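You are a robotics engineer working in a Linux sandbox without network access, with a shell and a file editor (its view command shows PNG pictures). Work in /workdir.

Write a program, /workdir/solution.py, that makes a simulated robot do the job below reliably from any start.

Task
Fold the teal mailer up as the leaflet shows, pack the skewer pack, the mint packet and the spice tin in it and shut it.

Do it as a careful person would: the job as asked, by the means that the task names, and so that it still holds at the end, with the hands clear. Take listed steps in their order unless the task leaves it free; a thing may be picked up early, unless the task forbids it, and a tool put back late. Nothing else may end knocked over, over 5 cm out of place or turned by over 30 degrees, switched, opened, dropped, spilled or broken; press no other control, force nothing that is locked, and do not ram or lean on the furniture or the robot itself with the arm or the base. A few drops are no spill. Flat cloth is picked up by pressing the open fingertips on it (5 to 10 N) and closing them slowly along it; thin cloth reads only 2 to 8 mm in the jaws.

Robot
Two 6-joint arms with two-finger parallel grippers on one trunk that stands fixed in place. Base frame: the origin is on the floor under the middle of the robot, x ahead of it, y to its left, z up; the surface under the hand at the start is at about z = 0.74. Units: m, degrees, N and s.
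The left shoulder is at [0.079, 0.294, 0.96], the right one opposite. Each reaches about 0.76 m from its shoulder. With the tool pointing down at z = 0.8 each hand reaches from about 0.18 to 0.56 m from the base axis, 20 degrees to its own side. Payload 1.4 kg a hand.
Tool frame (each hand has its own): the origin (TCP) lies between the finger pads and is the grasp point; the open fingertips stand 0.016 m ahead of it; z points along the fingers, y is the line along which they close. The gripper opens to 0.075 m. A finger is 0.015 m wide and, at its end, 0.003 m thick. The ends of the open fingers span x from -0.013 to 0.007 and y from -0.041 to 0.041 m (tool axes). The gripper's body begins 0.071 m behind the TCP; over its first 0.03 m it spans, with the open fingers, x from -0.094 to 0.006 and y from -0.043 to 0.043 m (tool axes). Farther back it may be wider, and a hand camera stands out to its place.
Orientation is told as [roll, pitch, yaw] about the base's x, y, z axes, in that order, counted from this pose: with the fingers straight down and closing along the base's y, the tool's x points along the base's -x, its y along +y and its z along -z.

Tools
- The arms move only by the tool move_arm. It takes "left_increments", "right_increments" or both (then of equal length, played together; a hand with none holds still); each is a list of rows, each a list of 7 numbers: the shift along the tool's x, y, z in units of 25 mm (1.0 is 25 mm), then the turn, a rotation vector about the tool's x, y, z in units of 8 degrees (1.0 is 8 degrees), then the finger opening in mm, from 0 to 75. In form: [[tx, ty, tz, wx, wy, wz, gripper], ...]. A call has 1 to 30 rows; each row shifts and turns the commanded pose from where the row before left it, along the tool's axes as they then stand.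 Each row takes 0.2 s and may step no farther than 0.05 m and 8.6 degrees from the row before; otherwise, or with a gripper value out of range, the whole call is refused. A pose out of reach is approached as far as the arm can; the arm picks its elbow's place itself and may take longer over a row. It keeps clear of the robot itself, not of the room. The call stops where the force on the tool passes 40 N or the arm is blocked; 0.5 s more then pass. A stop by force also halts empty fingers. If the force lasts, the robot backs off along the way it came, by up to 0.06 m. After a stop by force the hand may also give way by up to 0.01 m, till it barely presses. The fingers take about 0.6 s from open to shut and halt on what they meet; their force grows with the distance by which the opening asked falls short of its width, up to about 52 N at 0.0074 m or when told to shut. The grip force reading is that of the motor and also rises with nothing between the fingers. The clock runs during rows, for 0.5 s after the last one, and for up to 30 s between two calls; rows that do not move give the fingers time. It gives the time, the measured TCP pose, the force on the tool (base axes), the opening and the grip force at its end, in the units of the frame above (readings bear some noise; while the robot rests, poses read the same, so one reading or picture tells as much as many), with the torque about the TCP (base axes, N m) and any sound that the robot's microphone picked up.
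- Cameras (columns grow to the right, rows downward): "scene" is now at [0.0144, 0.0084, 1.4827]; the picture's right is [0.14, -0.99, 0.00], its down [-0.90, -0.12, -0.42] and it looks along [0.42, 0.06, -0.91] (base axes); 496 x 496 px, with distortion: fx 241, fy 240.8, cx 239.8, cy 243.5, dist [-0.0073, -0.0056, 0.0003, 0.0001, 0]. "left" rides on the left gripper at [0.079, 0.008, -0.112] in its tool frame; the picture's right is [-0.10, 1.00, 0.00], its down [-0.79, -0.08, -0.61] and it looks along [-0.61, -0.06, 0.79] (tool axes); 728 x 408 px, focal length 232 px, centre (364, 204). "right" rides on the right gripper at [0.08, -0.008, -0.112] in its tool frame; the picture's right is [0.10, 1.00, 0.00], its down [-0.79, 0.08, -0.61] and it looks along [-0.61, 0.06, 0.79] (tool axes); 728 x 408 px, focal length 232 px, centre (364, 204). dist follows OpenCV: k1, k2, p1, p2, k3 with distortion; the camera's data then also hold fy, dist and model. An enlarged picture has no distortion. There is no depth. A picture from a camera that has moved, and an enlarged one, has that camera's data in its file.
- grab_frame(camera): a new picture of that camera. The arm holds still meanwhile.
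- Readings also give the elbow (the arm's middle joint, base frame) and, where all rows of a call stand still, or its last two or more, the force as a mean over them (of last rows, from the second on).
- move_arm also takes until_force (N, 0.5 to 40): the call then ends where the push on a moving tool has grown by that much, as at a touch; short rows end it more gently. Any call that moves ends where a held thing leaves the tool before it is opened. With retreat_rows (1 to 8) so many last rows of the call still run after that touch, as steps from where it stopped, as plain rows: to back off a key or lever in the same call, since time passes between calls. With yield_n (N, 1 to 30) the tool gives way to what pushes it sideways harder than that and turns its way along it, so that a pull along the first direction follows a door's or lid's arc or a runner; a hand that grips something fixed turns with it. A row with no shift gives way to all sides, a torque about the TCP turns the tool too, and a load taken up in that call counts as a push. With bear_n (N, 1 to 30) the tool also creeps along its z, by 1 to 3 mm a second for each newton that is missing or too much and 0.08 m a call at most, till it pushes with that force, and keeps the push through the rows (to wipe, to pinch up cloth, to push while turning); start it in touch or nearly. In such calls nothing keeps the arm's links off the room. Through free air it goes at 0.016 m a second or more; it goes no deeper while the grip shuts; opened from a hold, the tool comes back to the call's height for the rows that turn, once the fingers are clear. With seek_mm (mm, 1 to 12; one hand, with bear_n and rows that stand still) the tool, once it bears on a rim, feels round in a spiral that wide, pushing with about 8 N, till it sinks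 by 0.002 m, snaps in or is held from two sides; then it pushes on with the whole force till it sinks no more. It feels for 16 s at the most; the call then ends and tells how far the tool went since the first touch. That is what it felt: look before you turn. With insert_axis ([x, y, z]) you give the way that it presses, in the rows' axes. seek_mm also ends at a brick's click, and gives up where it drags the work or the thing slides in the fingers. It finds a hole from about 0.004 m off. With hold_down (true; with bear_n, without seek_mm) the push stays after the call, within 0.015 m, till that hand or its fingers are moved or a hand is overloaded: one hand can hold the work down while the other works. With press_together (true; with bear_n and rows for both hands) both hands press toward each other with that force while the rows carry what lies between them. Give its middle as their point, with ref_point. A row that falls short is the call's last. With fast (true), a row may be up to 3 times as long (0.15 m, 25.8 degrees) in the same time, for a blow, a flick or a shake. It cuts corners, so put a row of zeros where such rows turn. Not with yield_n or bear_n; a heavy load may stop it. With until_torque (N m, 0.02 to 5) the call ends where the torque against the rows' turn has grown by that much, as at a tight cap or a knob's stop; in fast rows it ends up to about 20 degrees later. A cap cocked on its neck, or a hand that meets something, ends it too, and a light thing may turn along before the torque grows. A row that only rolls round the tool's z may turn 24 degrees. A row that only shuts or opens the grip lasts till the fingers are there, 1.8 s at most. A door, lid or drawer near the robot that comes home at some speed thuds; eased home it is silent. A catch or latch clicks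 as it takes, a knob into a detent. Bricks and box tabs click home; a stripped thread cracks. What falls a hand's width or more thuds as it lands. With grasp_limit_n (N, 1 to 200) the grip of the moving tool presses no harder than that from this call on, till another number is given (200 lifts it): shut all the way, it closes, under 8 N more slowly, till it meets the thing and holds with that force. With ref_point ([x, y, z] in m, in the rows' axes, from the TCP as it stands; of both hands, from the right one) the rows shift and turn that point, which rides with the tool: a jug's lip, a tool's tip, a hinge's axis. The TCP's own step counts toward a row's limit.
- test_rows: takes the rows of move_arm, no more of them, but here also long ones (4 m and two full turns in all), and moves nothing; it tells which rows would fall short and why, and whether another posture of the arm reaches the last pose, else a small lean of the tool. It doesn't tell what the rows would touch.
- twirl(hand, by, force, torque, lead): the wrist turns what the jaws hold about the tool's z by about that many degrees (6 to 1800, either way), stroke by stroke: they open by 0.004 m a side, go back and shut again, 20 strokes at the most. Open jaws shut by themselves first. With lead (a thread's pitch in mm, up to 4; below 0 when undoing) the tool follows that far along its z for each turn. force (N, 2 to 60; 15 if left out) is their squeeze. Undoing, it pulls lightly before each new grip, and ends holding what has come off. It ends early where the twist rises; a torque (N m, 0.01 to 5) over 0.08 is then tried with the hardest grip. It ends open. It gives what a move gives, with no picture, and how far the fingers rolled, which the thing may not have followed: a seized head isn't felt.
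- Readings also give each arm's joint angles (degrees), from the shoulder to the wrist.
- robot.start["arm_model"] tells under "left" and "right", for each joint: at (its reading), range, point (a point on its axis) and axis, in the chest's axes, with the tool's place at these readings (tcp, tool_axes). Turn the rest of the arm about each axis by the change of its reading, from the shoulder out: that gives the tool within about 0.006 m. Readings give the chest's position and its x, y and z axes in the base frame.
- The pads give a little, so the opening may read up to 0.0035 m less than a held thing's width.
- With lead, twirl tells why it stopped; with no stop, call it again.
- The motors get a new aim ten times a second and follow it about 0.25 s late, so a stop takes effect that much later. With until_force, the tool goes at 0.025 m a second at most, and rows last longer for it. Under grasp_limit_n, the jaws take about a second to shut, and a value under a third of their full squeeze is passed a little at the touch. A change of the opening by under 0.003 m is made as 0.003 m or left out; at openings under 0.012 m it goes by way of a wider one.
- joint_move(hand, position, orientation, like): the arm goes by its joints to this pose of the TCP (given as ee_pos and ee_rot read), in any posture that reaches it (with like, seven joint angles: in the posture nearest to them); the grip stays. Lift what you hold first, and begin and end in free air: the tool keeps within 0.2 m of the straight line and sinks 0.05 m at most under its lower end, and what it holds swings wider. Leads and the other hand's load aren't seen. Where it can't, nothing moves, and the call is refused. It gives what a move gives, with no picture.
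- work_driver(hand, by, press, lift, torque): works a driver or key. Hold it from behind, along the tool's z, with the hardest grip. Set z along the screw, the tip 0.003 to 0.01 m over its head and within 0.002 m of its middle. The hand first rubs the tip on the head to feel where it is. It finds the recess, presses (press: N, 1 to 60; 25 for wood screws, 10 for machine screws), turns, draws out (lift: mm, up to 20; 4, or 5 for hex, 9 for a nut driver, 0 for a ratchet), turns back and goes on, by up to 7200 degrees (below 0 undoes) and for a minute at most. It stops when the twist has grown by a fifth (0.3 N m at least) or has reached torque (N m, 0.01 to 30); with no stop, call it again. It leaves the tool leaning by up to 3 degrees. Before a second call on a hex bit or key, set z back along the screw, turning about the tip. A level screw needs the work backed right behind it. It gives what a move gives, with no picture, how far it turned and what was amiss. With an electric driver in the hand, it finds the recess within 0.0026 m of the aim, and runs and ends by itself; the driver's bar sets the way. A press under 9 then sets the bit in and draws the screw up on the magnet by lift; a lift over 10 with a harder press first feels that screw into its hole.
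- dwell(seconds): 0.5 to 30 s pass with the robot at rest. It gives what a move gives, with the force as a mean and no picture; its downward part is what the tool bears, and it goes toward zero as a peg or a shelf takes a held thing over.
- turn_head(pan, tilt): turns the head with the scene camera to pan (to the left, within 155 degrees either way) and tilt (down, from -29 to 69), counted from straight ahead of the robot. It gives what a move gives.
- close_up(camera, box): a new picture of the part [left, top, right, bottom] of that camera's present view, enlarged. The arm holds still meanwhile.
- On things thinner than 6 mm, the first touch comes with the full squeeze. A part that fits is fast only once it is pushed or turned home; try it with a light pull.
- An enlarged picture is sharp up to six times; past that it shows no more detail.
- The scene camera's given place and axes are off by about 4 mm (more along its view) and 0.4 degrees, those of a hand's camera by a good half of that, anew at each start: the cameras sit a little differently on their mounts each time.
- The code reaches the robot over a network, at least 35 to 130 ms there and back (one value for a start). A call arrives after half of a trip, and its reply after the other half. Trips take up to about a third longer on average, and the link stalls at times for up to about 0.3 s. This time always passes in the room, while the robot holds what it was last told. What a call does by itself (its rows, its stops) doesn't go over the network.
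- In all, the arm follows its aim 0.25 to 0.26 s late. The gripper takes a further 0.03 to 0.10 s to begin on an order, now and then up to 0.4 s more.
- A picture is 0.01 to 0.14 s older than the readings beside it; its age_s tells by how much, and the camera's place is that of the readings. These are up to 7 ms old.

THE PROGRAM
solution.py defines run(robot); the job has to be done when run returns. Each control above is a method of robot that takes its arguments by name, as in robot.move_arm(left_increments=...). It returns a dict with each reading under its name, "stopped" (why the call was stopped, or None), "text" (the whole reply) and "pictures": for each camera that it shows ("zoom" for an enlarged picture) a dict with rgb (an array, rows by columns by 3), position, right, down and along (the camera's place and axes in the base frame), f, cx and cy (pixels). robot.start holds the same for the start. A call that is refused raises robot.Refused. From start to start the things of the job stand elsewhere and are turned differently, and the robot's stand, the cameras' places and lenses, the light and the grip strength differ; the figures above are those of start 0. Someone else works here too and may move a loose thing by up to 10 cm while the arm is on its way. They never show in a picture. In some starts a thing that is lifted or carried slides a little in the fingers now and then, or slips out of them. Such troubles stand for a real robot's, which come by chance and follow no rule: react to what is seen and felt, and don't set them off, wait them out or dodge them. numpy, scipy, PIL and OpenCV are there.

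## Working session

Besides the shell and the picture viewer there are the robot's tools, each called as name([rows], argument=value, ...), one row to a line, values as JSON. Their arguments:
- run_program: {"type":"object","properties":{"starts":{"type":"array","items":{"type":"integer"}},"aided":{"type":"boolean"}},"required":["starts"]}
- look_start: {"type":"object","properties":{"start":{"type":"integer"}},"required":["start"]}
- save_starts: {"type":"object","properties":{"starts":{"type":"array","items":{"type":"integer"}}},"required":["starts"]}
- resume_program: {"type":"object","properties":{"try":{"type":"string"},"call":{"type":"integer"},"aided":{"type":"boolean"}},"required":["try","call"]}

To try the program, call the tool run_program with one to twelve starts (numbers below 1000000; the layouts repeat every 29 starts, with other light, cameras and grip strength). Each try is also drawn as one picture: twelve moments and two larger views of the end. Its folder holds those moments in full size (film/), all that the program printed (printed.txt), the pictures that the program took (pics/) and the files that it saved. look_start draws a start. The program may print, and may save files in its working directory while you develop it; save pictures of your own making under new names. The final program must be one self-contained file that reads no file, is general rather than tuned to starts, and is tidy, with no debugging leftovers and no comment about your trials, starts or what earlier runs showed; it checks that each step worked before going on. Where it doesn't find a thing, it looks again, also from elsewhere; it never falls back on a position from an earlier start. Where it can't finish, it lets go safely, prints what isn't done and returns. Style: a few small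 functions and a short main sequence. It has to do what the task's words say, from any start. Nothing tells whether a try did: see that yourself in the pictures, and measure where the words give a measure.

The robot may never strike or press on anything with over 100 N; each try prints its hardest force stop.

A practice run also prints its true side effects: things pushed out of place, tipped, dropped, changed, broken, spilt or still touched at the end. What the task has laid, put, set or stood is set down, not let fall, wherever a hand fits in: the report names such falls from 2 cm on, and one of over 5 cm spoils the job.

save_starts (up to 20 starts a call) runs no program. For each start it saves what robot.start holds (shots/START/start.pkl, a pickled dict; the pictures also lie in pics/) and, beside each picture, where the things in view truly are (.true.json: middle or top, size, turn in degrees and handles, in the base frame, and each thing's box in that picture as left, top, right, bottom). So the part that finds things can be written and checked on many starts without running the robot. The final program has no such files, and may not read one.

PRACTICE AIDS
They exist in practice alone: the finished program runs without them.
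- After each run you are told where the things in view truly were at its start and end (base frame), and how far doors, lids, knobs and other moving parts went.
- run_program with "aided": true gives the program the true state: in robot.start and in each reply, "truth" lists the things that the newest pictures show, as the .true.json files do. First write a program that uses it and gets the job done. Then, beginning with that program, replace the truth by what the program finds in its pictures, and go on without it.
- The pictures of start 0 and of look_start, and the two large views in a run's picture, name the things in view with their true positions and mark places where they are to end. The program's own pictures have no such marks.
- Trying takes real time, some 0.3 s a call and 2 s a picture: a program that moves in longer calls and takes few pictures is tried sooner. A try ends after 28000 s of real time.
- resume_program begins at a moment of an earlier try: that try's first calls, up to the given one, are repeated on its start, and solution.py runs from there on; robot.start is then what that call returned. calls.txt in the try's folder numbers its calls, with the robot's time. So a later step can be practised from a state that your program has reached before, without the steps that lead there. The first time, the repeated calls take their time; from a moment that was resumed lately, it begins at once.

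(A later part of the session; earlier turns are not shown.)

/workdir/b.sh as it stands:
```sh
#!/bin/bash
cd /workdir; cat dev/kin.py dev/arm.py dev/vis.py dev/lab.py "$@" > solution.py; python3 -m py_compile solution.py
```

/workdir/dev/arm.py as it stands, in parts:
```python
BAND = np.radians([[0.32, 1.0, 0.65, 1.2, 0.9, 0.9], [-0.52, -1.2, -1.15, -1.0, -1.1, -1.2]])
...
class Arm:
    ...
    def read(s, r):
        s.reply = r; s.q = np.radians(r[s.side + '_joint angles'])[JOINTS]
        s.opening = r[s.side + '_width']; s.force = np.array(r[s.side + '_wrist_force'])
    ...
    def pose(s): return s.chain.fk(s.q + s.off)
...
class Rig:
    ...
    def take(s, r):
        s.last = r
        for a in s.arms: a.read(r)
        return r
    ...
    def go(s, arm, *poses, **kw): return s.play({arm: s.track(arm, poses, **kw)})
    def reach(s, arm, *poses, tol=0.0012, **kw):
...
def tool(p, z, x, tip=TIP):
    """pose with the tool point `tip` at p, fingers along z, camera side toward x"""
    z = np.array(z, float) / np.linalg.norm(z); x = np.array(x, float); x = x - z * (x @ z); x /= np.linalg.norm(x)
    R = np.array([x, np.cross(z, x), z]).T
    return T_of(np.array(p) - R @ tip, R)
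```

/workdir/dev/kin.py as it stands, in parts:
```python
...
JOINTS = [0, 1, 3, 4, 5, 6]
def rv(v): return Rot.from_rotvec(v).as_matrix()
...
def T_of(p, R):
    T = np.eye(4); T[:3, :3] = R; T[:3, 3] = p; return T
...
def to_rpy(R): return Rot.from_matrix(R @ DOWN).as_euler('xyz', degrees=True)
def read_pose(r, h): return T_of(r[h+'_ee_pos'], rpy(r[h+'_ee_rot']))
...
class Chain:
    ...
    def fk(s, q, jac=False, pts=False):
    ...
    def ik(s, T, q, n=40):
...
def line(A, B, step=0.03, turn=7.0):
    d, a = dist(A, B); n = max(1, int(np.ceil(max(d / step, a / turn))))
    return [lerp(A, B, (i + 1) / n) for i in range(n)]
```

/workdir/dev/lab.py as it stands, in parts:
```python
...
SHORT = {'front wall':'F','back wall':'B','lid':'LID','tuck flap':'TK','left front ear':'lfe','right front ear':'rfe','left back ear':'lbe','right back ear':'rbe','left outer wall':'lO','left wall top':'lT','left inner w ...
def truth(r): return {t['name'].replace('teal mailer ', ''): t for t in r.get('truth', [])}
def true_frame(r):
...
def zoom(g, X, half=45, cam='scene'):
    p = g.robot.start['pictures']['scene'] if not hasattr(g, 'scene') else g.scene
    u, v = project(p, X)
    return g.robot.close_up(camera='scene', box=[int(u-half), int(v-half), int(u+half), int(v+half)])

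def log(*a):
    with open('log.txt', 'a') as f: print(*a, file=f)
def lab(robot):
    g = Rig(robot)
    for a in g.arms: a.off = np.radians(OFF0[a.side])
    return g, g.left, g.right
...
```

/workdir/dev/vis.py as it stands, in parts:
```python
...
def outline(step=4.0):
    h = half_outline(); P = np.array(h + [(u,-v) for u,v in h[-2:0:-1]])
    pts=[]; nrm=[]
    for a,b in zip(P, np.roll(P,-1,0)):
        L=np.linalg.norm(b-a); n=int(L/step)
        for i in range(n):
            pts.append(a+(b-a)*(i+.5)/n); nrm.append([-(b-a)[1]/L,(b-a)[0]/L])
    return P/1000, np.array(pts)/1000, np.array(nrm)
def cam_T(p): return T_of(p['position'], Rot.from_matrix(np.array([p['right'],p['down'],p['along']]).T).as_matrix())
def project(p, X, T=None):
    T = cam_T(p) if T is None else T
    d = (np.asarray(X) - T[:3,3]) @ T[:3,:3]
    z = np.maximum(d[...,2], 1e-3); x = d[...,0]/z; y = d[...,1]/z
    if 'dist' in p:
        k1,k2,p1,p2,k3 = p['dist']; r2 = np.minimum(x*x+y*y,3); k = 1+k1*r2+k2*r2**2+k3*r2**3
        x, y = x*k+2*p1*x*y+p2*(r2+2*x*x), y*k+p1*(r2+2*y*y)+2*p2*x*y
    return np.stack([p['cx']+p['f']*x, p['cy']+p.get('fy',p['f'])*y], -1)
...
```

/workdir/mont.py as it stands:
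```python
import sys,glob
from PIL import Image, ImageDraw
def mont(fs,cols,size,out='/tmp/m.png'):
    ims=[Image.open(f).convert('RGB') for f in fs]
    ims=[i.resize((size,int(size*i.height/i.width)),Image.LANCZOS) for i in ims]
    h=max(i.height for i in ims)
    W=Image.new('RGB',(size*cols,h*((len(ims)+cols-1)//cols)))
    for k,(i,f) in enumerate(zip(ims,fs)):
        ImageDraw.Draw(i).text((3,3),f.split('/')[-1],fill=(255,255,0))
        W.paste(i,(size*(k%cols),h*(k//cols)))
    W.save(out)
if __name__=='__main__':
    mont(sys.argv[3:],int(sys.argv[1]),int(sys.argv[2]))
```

View /tmp/m.png

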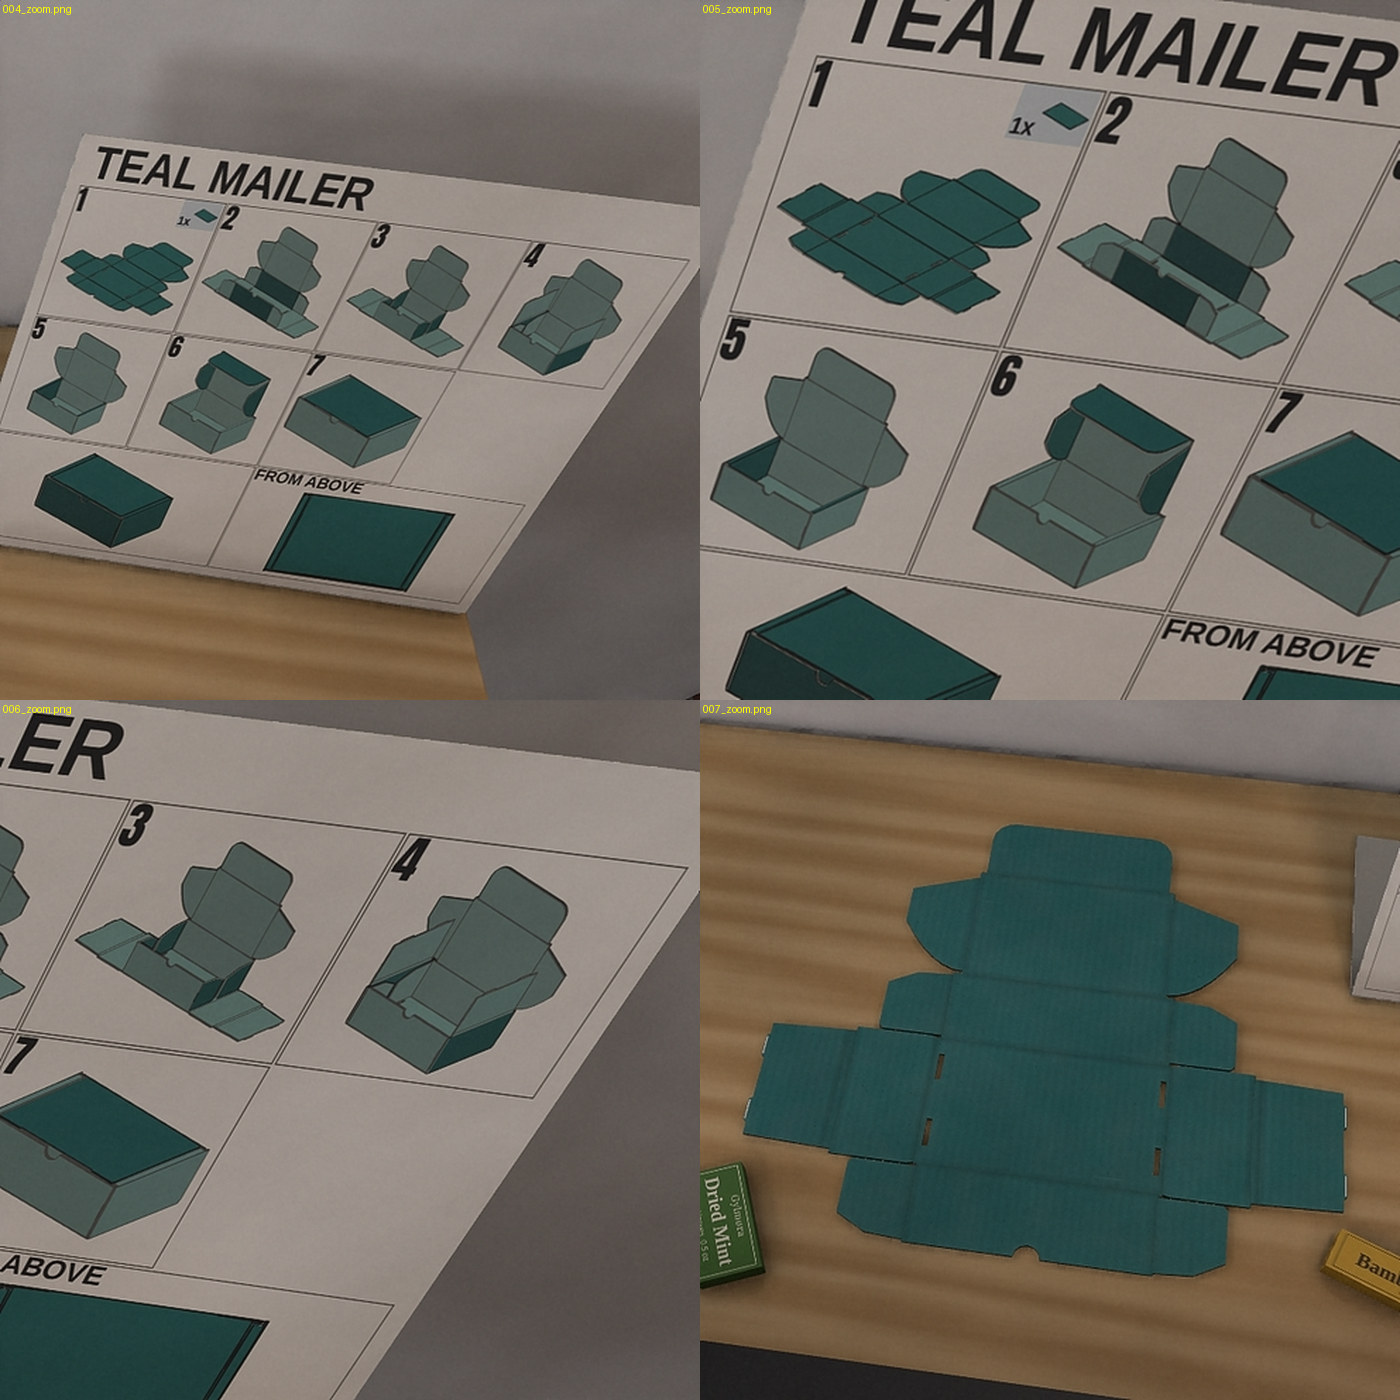

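```bash
cd /workdir; cat > dev/top.py <<'E'
import sys; sys.path.insert(0,'dev')
from kin import *
exec(open('dev/vis.py').read())
import json
ims=[]
S=300
xs=np.arange(1.0,0.05,-1/S); ys=np.arange(0.75,-0.75,-1/S)
X,Y=np.meshgrid(xs,ys,indexing='ij')
px=lambda p:(int((0.75-p[1])*S),int((1.0-p[0])*S))
P,_,_=outline()
for n in range(int(sys.argv[1]),int(sys.argv[2])):
    s=pickle.load(open(f'shots/{n}/start.pkl','rb')); p=s['pictures']['scene']
    uv=project(p,np.stack([X,Y,0*X+0.74],-1)).astype('f4')
    im=cv2.remap(p['rgb'][...,::-1],uv[...,0],uv[...,1],cv2.INTER_LINEAR).copy()
    T={}
    for c in ('scene','left','right'):
        for t in json.load(open(f'shots/{n}/pics/000_{c}.true.json'))['things']: T[t['name']]=t
    m=T['teal mailer']; R=rv([0,0,np.radians(m['yaw']+90)])[:2,:2]
    cv2.polylines(im,[np.array([px(R@q+m['centre'][:2]) for q in P])],True,(255,255,0),1)
    cv2.polylines(im,[np.array([px(q+[0.40,0]) for q in P])],True,(255,0,255),1)
    for k in ('skewer pack','mint packet','spice tin'):
        if k in T:
            t=T[k]; R=rv([0,0,np.radians(t['yaw'])])[:2,:2]; a,b=np.array(t['size'][:2])/2
            cv2.polylines(im,[np.array([px(R@q+t['centre'][:2]) for q in np.array([[a,b],[-a,b],[-a,-b],[a,-b]])])],True,(255,255,255),1)
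    cv2.putText(im,str(n),(5,20),0,0.7,(0,255,255),2)
    ims.append(im)
while len(ims)%3: ims.append(0*ims[0])
cv2.imwrite('/tmp/m.png',np.vstack([np.hstack(ims[i:i+3]) for i in range(0,len(ims),3)]))
E
python3 dev/top.py 0 15; cp /tmp/m.png /tmp/m1.png; python3 dev/top.py 15 29
```

```text
(no output)
```

View /tmp/m1.png

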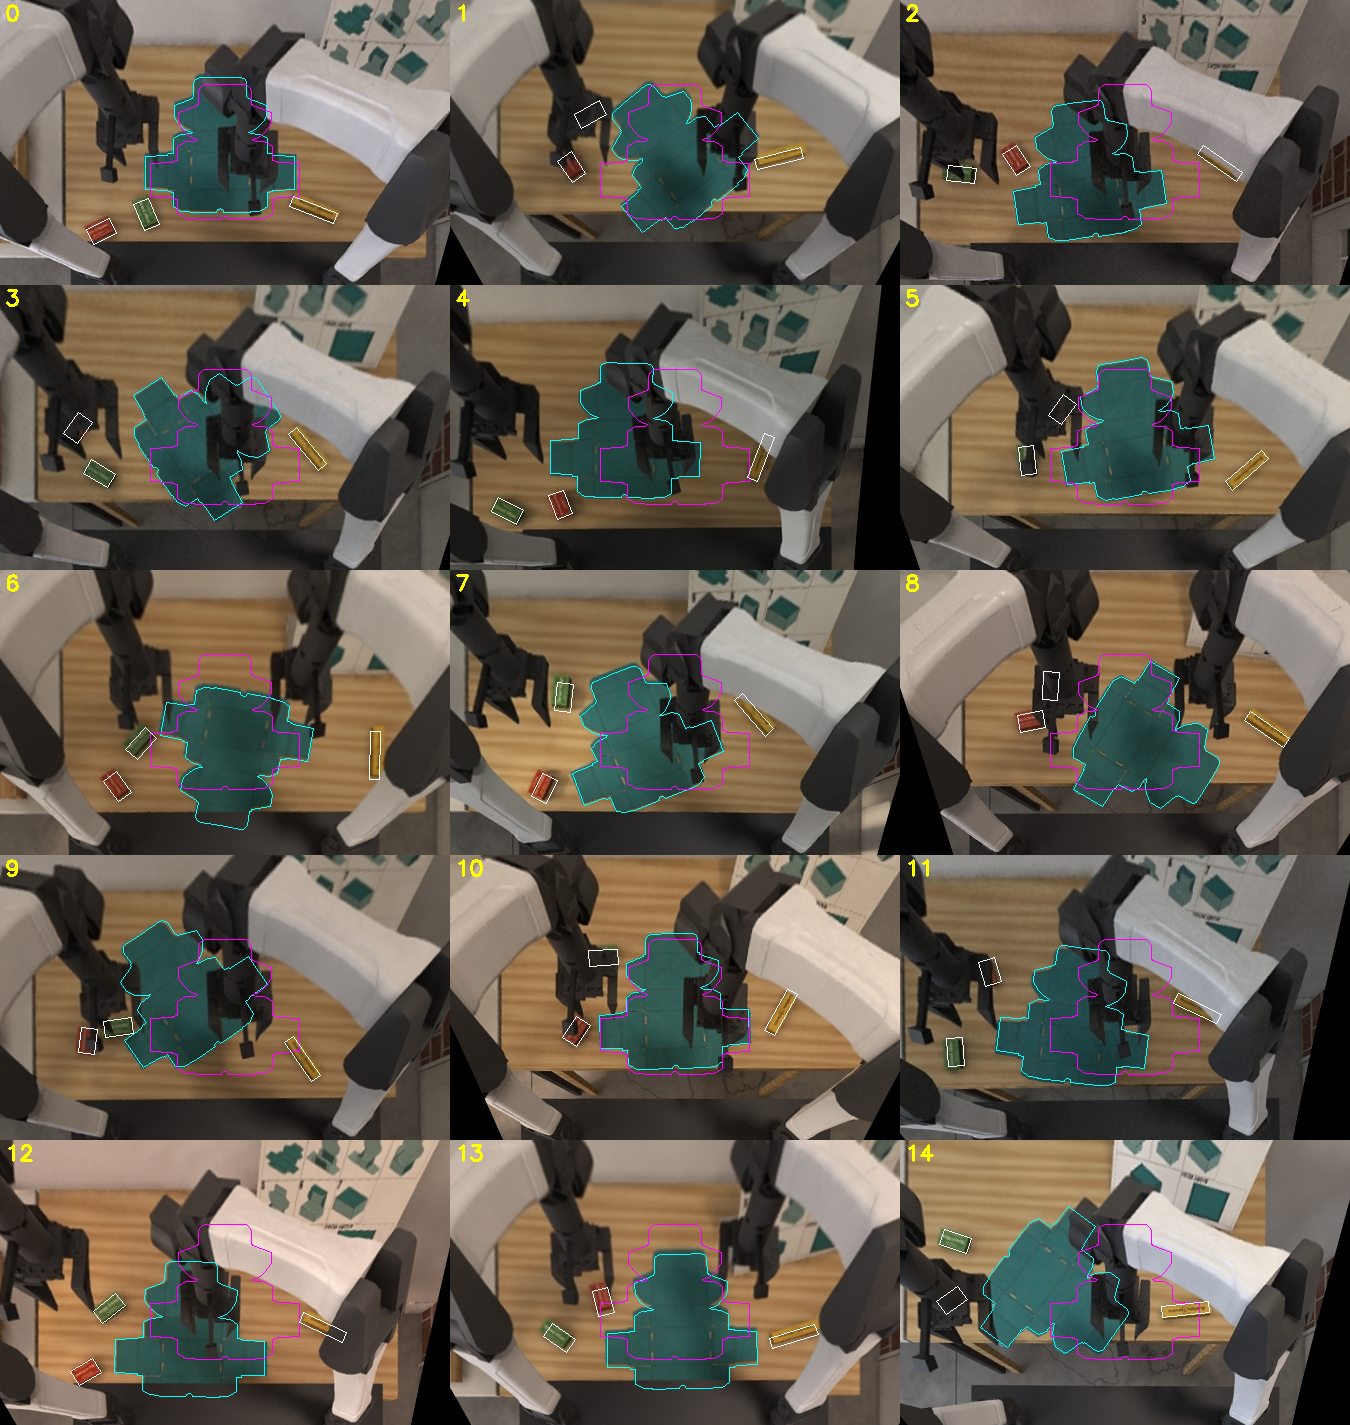

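View /tmp/m.png

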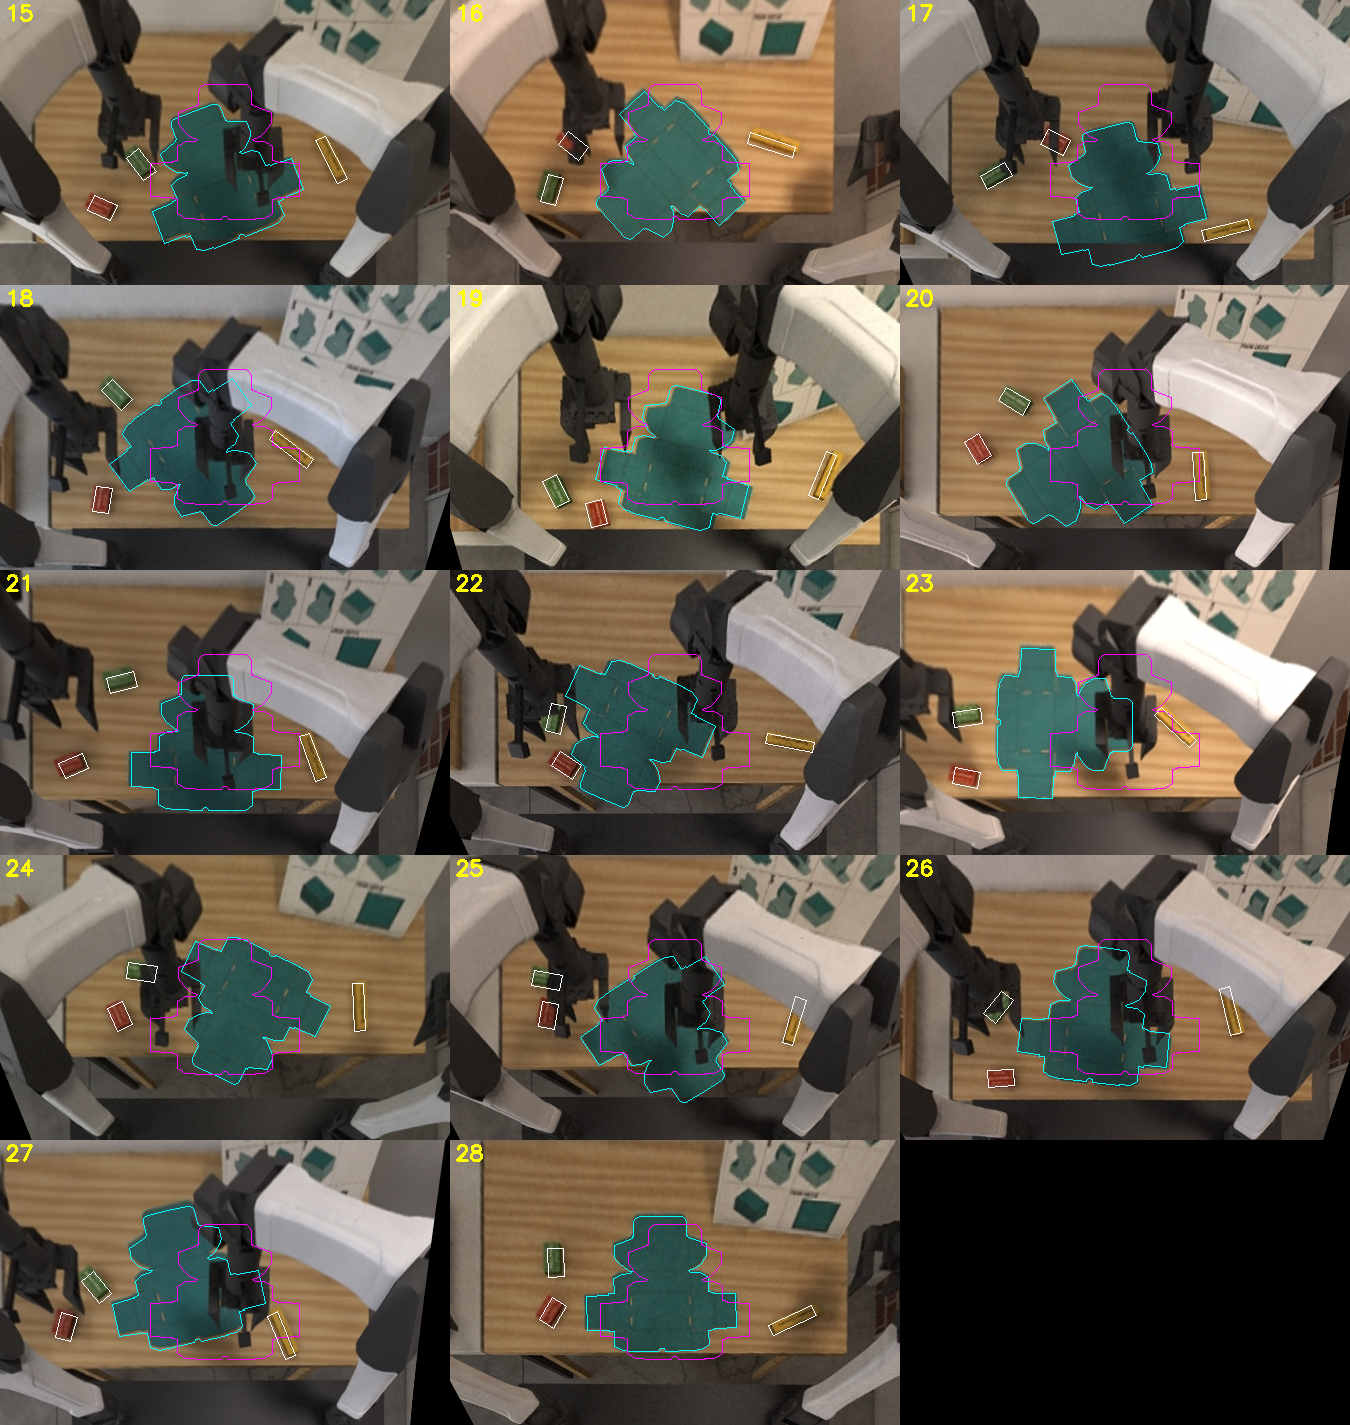

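```bash
cd /workdir; cat > dev/e7.py <<'E'
def run(robot):
    g, L, R = lab(robot)
    out = []
    g.go(L, tool([0.38, 0.33, 0.95], [0.2, 0, -1], [-1, 0, 0]))
    g.go(L, tool([0.38, 0.16, 0.93], [0.25, -0.75, -0.6], [0, 0, -1.0]) if 0 else tool([0.40, 0.16, 0.97], [0.15, -1, -0.0], [0, 0, 1.0]))
    for x, w in (([-1, 0, 0], 75), ([-1, 0, 0], 0), ([0, -1, 0], 75), ([0, -1, 0], 0)):
        g.reach(R, tool([0.36, -0.12, 0.86], [0, 0, -1], x), width=w)
        g.take(robot.dwell(seconds=1))
        p = robot.grab_frame(camera='left')['pictures']['left']
        T = L.pose() @ np.linalg.inv(read_pose(g.last, 'left')) @ cam_T(p)
        u, v = project(p, R.pose()[:3, 3] + [0, 0, 0.07], T)
        z = robot.close_up(camera='left', box=[int(u-110), max(0, int(v-110)), int(u+110), max(0, int(v-110)) + 220])['pictures']['zoom']
        out.append((z, g.last, L.pose(), R.pose()))
    pickle.dump(out, open('log.pkl', 'wb'))
E
./b.sh dev/e7.py
```

```text
(no output)
```

run_program(starts=[0], aided=true)

```text
start 0: the program crashed; ended at 2 s after 1 calls; force stops 0; side effects: none; picture: runs/013_start0/film.png
truly, at the start (base frame, m): teal mailer middle [0.424, 0.016, 0.741], turned -90.0 degrees; skewer pack middle [0.3, -0.295, 0.748], turned -112.0 degrees; teal mailer inside top [0.428, 0.016, 0.743], turned -90.0 degrees; mint packet middle [0.284, 0.262, 0.748], turned -157.0 degrees; spice tin middle [0.228, 0.411, 0.748], turned -64.0 degrees; teal mailer left front ear middle [0.329, 0.144, 0.741], turned to -0.0 degrees (shut 90.0, open 0.0); teal mailer front wall middle [0.327, 0.017, 0.741], turned to 0.0 degrees (shut 90.0, open 0.0); teal mailer right front ear middle [0.327, -0.111, 0.741], turned to -0.0 degrees (shut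 90.0, open 0.0); teal mailer left wall top middle [0.425, 0.194, 0.741], turned to 0.0 degrees (shut 90.0, open 0.0); teal mailer left inner wall middle [0.425, 0.232, 0.741], turned to 0.0 degrees (shut 90.0, open 0.0); teal mailer left outer wall middle [0.425, 0.155, 0.741], turned to 0.0 degrees (shut 90.0, open 0.0); teal mailer right outer wall middle [0.423, -0.123, 0.741], turned to 0.0 degrees (shut 90.0, open 0.0); teal mailer right wall top middle [0.423, -0.162, 0.741], turned to 0.0 degrees (shut 90.0, open 0.0); teal mailer left back ear middle [0.52, 0.143, 0.741], turned to 0.0 degrees (shut 90.0, open 0.0); teal mailer right inner wall middle [0.422, -0.2, 0.741], turned to 0.0 degrees (shut 90.0, open 0.0); teal mailer right back ear middle [0.519, -0.112, 0.741], turned to 0.0 degrees (shut 90.0, open 0.0)
truly, at the end (base frame, m): teal mailer middle [0.424, 0.016, 0.741], turned -90.0 degrees; skewer pack middle [0.3, -0.295, 0.748], turned -112.0 degrees; teal mailer inside top [0.428, 0.016, 0.743], turned -90.0 degrees; mint packet middle [0.284, 0.262, 0.748], turned -157.0 degrees; spice tin middle [0.228, 0.411, 0.748], turned -64.0 degrees; teal mailer front wall middle [0.327, 0.017, 0.741], turned to 0.0 degrees (shut 90.0, open 0.0); teal mailer right front ear middle [0.327, -0.111, 0.741], turned to -0.0 degrees (shut 90.0, open 0.0); teal mailer left inner wall middle [0.425, 0.232, 0.741], turned to 0.0 degrees (shut 90.0, open 0.0); teal mailer right outer wall middle [0.423, -0.123, 0.741], turned to 0.0 degrees (shut 90.0, open 0.0); teal mailer left wall top middle [0.425, 0.194, 0.741], turned to 0.0 degrees (shut 90.0, open 0.0); teal mailer right wall top middle [0.423, -0.162, 0.741], turned to 0.0 degrees (shut 90.0, open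 0.0); teal mailer left front ear middle [0.329, 0.144, 0.741], turned to -0.0 degrees (shut 90.0, open 0.0); teal mailer left outer wall middle [0.425, 0.155, 0.741], turned to 0.0 degrees (shut 90.0, open 0.0); teal mailer right inner wall middle [0.422, -0.2, 0.741], turned to 0.0 degrees (shut 90.0, open 0.0); teal mailer right back ear middle [0.519, -0.112, 0.741], turned to 0.0 degrees (shut 90.0, open 0.0); teal mailer back wall middle [0.521, 0.015, 0.741], turned to -0.0 degrees (shut 90.0, open 0.0)
truly, parts that move: teal mailer left front ear turns from 90 (shut) to 0 (open) degrees: -0 at the start, -0 to -0 on the way, -0 at the end; teal mailer front wall turns from 90 (shut) to 0 (open) degrees: 0 at the start, 0 to 0 on the way, 0 at the end; teal mailer right front ear turns from 90 (shut) to 0 (open) degrees: -0 at the start, -0 to -0 on the way, -0 at the end; teal mailer left wall top turns from 90 (shut) to 0 (open) degrees: 0 at the start, 0 to 0 on the way, 0 at the end; teal mailer left inner wall turns from 90 (shut) to 0 (open) degrees: 0 at the start, 0 to 0 on the way, 0 at the end; teal mailer left outer wall turns from 90 (shut) to 0 (open) degrees: 0 at the start, 0 to 0 on the way, 0 at the end; teal mailer right outer wall turns from 90 (shut) to 0 (open) degrees: 0 at the start, 0 to 0 on the way, 0 at the end; teal mailer right wall top turns from 90 (shut) to 0 (open) degrees: 0 at the start, 0 to 0 on the way, 0 at the end
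Traceback (most recent call last):
  File "solution.py", line 194, in run
    g.go(L, tool([0.38, 0.16, 0.93], [0.25, -0.75, -0.6], [0, 0, -1.0]) if 0 else tool([0.40, 0.16, 0.97], [0.15, -1, -0.0], [0, 0, 1.0]))
    ~~~~^^^^^^^^^^^^^^^^^^^^^^^^^^^^^^^^^^^^^^^^^^^^^^^^^^^^^^^^^^^^^^^^^^^^^^^^^^^^^^^^^^^^^^^^^^^^^^^^^^^^^^^^^^^^^^^^^^^^^^^^^^^^^^^^^^
  File "solution.py", line 120, in go
    def go(s, arm, *poses, **kw): return s.play({arm: s.track(arm, poses, **kw)})
                                                      ~~~~~~~^^^^^^^^^^^^^^^^^^
  File "solution.py", line 117, in track
    q = arm.joints(T, q); out.append((q, width, np.array(push, float)))
  File "solution.py", line 73, in joints
    raise Unreachable(f'{s.side} {T[:3,3].round(3)} {to_rpy(T[:3,:3]).round()} q {np.degrees(q).round()} e {e:.4f}')
<run_path>.Unreachable: left [0.4 0.3 1. ] [-19.  12.  19.] q [-11.  31.  74.  89.  69.  10.] e 0.0000
```

```bash
cd /workdir; d=$(ls -d runs/* | tail -1); cat $d/log.txt; python3 mont.py 2 700 $d/pics/*zoom.png
```

```text
cat: runs/013_start0/log.txt: No such file or directory
Traceback (most recent call last):
  File "/workdir/mont.py", line 13, in <module>
    mont(sys.argv[3:],int(sys.argv[1]),int(sys.argv[2]))
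    ~~~~^^^^^^^^^^^^^^^^^^^^^^^^^^^^^^^^^^^^^^^^^^^^^^^^
  File "/workdir/mont.py", line 4, in mont
    ims=[Image.open(f).convert('RGB') for f in fs]
         ~~~~~~~~~~^^^
FileNotFoundError: [Errno 2] No such file or directory: 'runs/013_start0/pics/*zoom.png'
```

View /tmp/m.png

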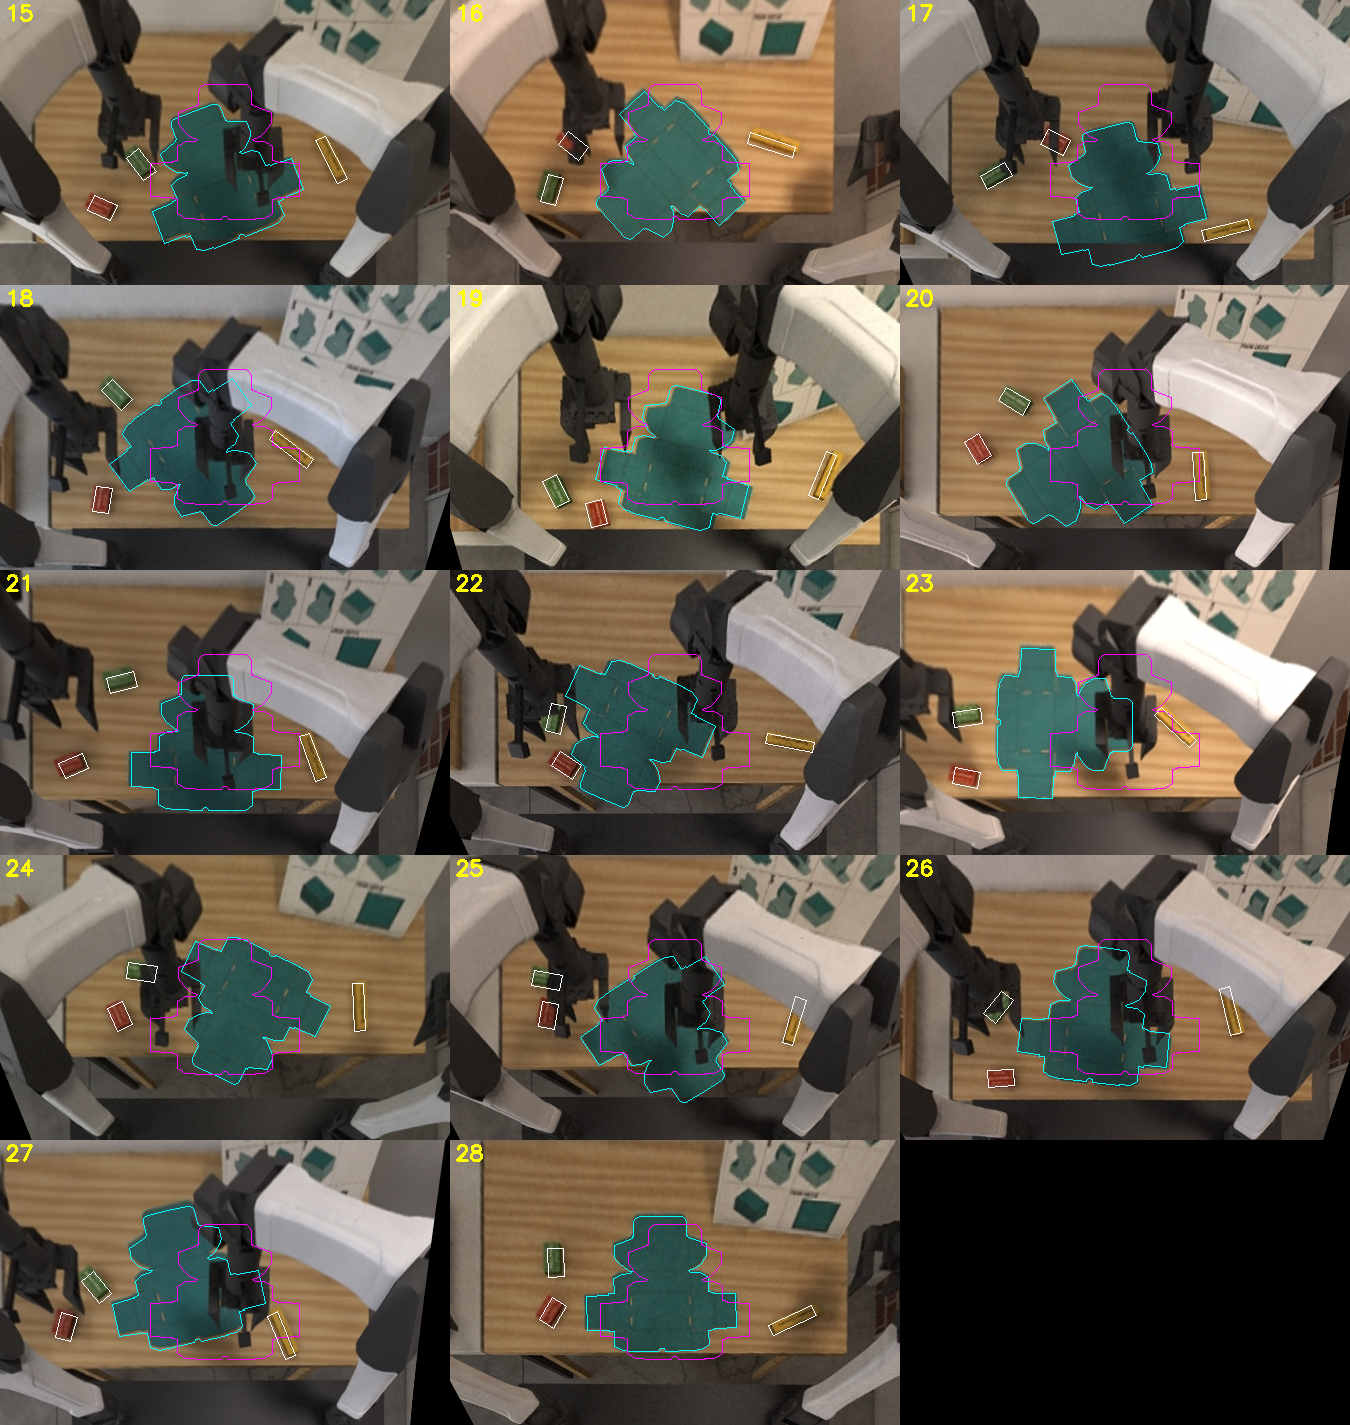

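```bash
cd /workdir; cat > dev/mock.py <<'E'
"""dry run of solution.py on an ideal robot: python3 dev/mock.py [start]"""
import sys, json, pickle, runpy, numpy as np, os
os.chdir('/tmp')
ns = runpy.run_path('/workdir/solution.py'); globals().update({k: v for k, v in ns.items() if not k.startswith('__')})
n = int(sys.argv[1]) if len(sys.argv) > 1 else 0
class Robot:
    Refused = RuntimeError
    def __init__(s):
        s.start = pickle.load(open(f'/workdir/shots/{n}/start.pkl', 'rb')); T = {}
        for c in ('scene', 'left', 'right'):
            for t in json.load(open(f'/workdir/shots/{n}/pics/000_{c}.true.json'))['things']: T[t['name']] = t
        s.start['truth'] = list(T.values()); s.r = dict(s.start); s.t = 0
        s.ch = {h: Chain(s.start, h) for h in ('left', 'right')}
        s.q = {h: np.radians(s.start[h + '_joint angles'])[JOINTS] for h in s.ch}
        s.cmd = {h: read_pose(s.start, h) for h in s.ch}; s.qc = dict(s.q)
    def move_arm(s, **kw):
        for h in s.ch:
            for r in kw.get(h + '_increments', []):
                assert np.linalg.norm(r[:3]) <= 2 and np.linalg.norm(r[3:6]) <= 8.6 / 8 and 0 <= r[6] <= 75
                s.cmd[h] = s.cmd[h] @ T_of(np.array(r[:3]) * .025, rv(np.radians(np.array(r[3:6]) * 8)))
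                s.qc[h], e = s.ch[h].ik(s.cmd[h], s.qc[h])
                if e > 2e-3: print('MOCK short', h, s.cmd[h][:3, 3], e)
                s.q[h] = np.clip(s.q[h], s.qc[h] - BAND[0], s.qc[h] - BAND[1]); s.r[h + '_width'] = r[6] / 1000
            F = s.ch[h].fk(s.q[h]); s.r[h + '_ee_pos'] = list(F[:3, 3]); s.r[h + '_ee_rot'] = list(to_rpy(F[:3, :3]))
            s.r[h + '_joint angles'] = list(np.insert(np.degrees(s.q[h]), 2, 0))
        s.t += 0.6 + 0.2 * max(len(kw.get(h + '_increments', [])) for h in s.ch); s.r['time_s'] = round(s.t, 1)
        return dict(s.r)
    def dwell(s, seconds): s.t += seconds; return dict(s.r)
    def turn_head(s, **kw): return dict(s.r)
    def grab_frame(s, camera): return {'pictures': {camera: s.start['pictures'][camera]}}
    def close_up(s, camera, box): return {'pictures': {'zoom': s.start['pictures'][camera]}}
if os.path.exists('log.txt'): os.remove('log.txt')
r = Robot(); run(r); print('mock ok', round(r.t), 's')
E
cat > b.sh <<'E'
#!/bin/bash
cd /workdir; cat dev/kin.py dev/arm.py dev/vis.py dev/lab.py "$@" > solution.py; python3 -m py_compile solution.py && python3 dev/mock.py 2>&1 | tail -${T:-4} | cut -c1-220
E
cat > dev/e7.py <<'E'
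def run(robot):
    g, L, R = lab(robot)
    out = []
    g.go(L, tool([0.40, 0.25, 0.88], [0.3, 0, -1], [-1, 0, 0]))
    g.go(L, tool([0.40, 0.08, 0.90], [0.25, -0.75, -0.6], [-0.3, 1, 0]))
    for x, w in (([-1, 0, 0], 75), ([-1, 0, 0], 0), ([0, -1, 0], 75), ([0, -1, 0], 0)):
        g.reach(R, tool([0.34, -0.12, 0.83], [0, 0, -1], x), width=w)
        g.take(robot.dwell(seconds=1))
        p = robot.grab_frame(camera='left')['pictures']['left']
        T = L.pose() @ np.linalg.inv(read_pose(g.last, 'left')) @ cam_T(p)
        u, v = project(p, R.pose()[:3, 3] + [0, 0, 0.07], T); log(u, v)
        z = robot.close_up(camera='left', box=[int(u-110), max(0, int(v-110)), int(u+110), max(0, int(v-110)) + 220])['pictures']['zoom']
        out.append((z, g.last, L.pose(), R.pose()))
    pickle.dump(out, open('log.pkl', 'wb'))
E
./b.sh dev/e7.py; cat /tmp/log.txt
```

```text
mock ok 16 s
-14.480067217512726 224.9690144414385
-14.480067217512726 224.9690144414385
-14.477788644668408 224.97469661648324
-14.477788644668408 224.97469661648324
```

run_program(starts=[0], aided=true)

```text
start 0: the program ran to its end; ended at 27 s after 26 calls; force stops 0; side effects: none; picture: runs/014_start0/film.png
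truly, at the start (base frame, m): teal mailer middle [0.424, 0.016, 0.741], turned -90.0 degrees; skewer pack middle [0.3, -0.295, 0.748], turned -112.0 degrees; teal mailer inside top [0.428, 0.016, 0.743], turned -90.0 degrees; mint packet middle [0.284, 0.262, 0.748], turned -157.0 degrees; spice tin middle [0.228, 0.411, 0.748], turned -64.0 degrees; teal mailer left front ear middle [0.329, 0.144, 0.741], turned to -0.0 degrees (shut 90.0, open 0.0); teal mailer front wall middle [0.327, 0.017, 0.741], turned to 0.0 degrees (shut 90.0, open 0.0); teal mailer right front ear middle [0.327, -0.111, 0.741], turned to -0.0 degrees (shut 90.0, open 0.0); teal mailer left wall top middle [0.425, 0.194, 0.741], turned to 0.0 degrees (shut 90.0, open 0.0); teal mailer left inner wall middle [0.425, 0.232, 0.741], turned to 0.0 degrees (shut 90.0, open 0.0); teal mailer left outer wall middle [0.425, 0.155, 0.741], turned to 0.0 degrees (shut 90.0, open 0.0); teal mailer right outer wall middle [0.423, -0.123, 0.741], turned to 0.0 degrees (shut 90.0, open 0.0); teal mailer right wall top middle [0.423, -0.162, 0.741], turned to 0.0 degrees (shut 90.0, open 0.0); teal mailer left back ear middle [0.52, 0.143, 0.741], turned to 0.0 degrees (shut 90.0, open 0.0); teal mailer right inner wall middle [0.422, -0.2, 0.741], turned to 0.0 degrees (shut 90.0, open 0.0); teal mailer right back ear middle [0.519, -0.112, 0.741], turned to 0.0 degrees (shut 90.0, open 0.0)
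truly, at the end (base frame, m): teal mailer middle [0.424, 0.016, 0.741], turned -90.0 degrees; skewer pack middle [0.3, -0.295, 0.748], turned -112.0 degrees; teal mailer inside top [0.428, 0.016, 0.743], turned -90.0 degrees; mint packet middle [0.284, 0.262, 0.748], turned -157.0 degrees; spice tin middle [0.228, 0.411, 0.748], turned -64.0 degrees; teal mailer right front ear middle [0.327, -0.111, 0.741], turned to -0.0 degrees (shut 90.0, open 0.0); teal mailer right outer wall middle [0.423, -0.123, 0.741], turned to 0.0 degrees (shut 90.0, open 0.0); teal mailer right wall top middle [0.423, -0.162, 0.741], turned to 0.0 degrees (shut 90.0, open 0.0); teal mailer right inner wall middle [0.422, -0.2, 0.741], turned to 0.0 degrees (shut 90.0, open 0.0); teal mailer front wall middle [0.327, 0.017, 0.741], turned to 0.0 degrees (shut 90.0, open 0.0); teal mailer left outer wall middle [0.425, 0.155, 0.741], turned to 0.0 degrees (shut 90.0, open 0.0); teal mailer left front ear middle [0.329, 0.144, 0.741], turned to -0.0 degrees (shut 90.0, open 0.0); teal mailer right back ear middle [0.519, -0.112, 0.741], turned to 0.0 degrees (shut 90.0, open 0.0); teal mailer left wall top middle [0.425, 0.194, 0.741], turned to 0.0 degrees (shut 90.0, open 0.0); teal mailer left back ear middle [0.52, 0.143, 0.741], turned to 0.0 degrees (shut 90.0, open 0.0); teal mailer back wall middle [0.521, 0.015, 0.741], turned to -0.0 degrees (shut 90.0, open 0.0)
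truly, parts that move: teal mailer left front ear turns from 90 (shut) to 0 (open) degrees: -0 at the start, -0 to -0 on the way, -0 at the end; teal mailer front wall turns from 90 (shut) to 0 (open) degrees: 0 at the start, 0 to 0 on the way, 0 at the end; teal mailer right front ear turns from 90 (shut) to 0 (open) degrees: -0 at the start, -0 to -0 on the way, -0 at the end; teal mailer left wall top turns from 90 (shut) to 0 (open) degrees: 0 at the start, 0 to 0 on the way, 0 at the end; teal mailer left inner wall turns from 90 (shut) to 0 (open) degrees: 0 at the start, 0 to 0 on the way, 0 at the end; teal mailer left outer wall turns from 90 (shut) to 0 (open) degrees: 0 at the start, 0 to 0 on the way, 0 at the end; teal mailer right outer wall turns from 90 (shut) to 0 (open) degrees: 0 at the start, 0 to 0 on the way, 0 at the end; teal mailer right wall top turns from 90 (shut) to 0 (open) degrees: 0 at the start, 0 to 0 on the way, 0 at the end
```

```bash
cd /workdir; d=$(ls -d runs/* | tail -1); cat $d/log.txt; python3 mont.py 2 600 $d/pics/*zoom.png
```

```text
294.59001832720446 212.58581115814422
293.69881665559603 213.0014849486303
294.6187142447826 212.5396513657872
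292.9113159342959 210.85106984186353
```

```bash
cd /workdir; cat > dev/an9.py <<'E'
import sys; sys.path.insert(0,'dev')
from kin import *
exec(open('dev/vis.py').read())
out=pickle.load(open('runs/014_start0/log.pkl','rb')); ims=[]
for k,(z,r,L,R) in enumerate(out):
    T=L@np.linalg.inv(read_pose(r,'left'))@cam_T(z)
    S=3000; a=np.arange(-0.12,0.12,1/S); b=np.arange(-0.17,0.03,1/S); B,A=np.meshgrid(b,a,indexing='ij')
    loc=np.stack([A,0*A,B],-1) if k<2 else np.stack([0*A,A,B],-1)
    uv=project(z,loc@R[:3,:3].T+R[:3,3],T).astype('f4')
    im=cv2.remap(z['rgb'][...,::-1],uv[...,0],uv[...,1],cv2.INTER_LINEAR); im=(255*(im/255)**0.6).astype('u1').copy()
    for x in range(-120,121,20): cv2.line(im,(int((x+120)*3),0),(int((x+120)*3),600),(0,255,255) if x==0 else (0,160,0),1); cv2.putText(im,str(x),(int((x+120)*3),12),0,0.4,(0,0,255),1)
    for x in range(-160,31,20): cv2.line(im,(0,int((x+170)*3)),(720,int((x+170)*3)),(0,255,255) if x==0 else (0,160,0),1); cv2.putText(im,str(x),(0,int((x+170)*3)),0,0.4,(0,0,255),1)
    print((np.linalg.inv(R)@T)[:3,3].round(3))
    ims.append(im[:600,:720])
cv2.imwrite('/tmp/m.png',np.vstack([np.hstack(ims[:2]),np.hstack(ims[2:])]))
E
python3 dev/an9.py
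```

```text
[-0.02   0.345 -0.069]
[-0.026  0.344 -0.068]
[-0.344 -0.026 -0.068]
[-0.343 -0.027 -0.071]
```

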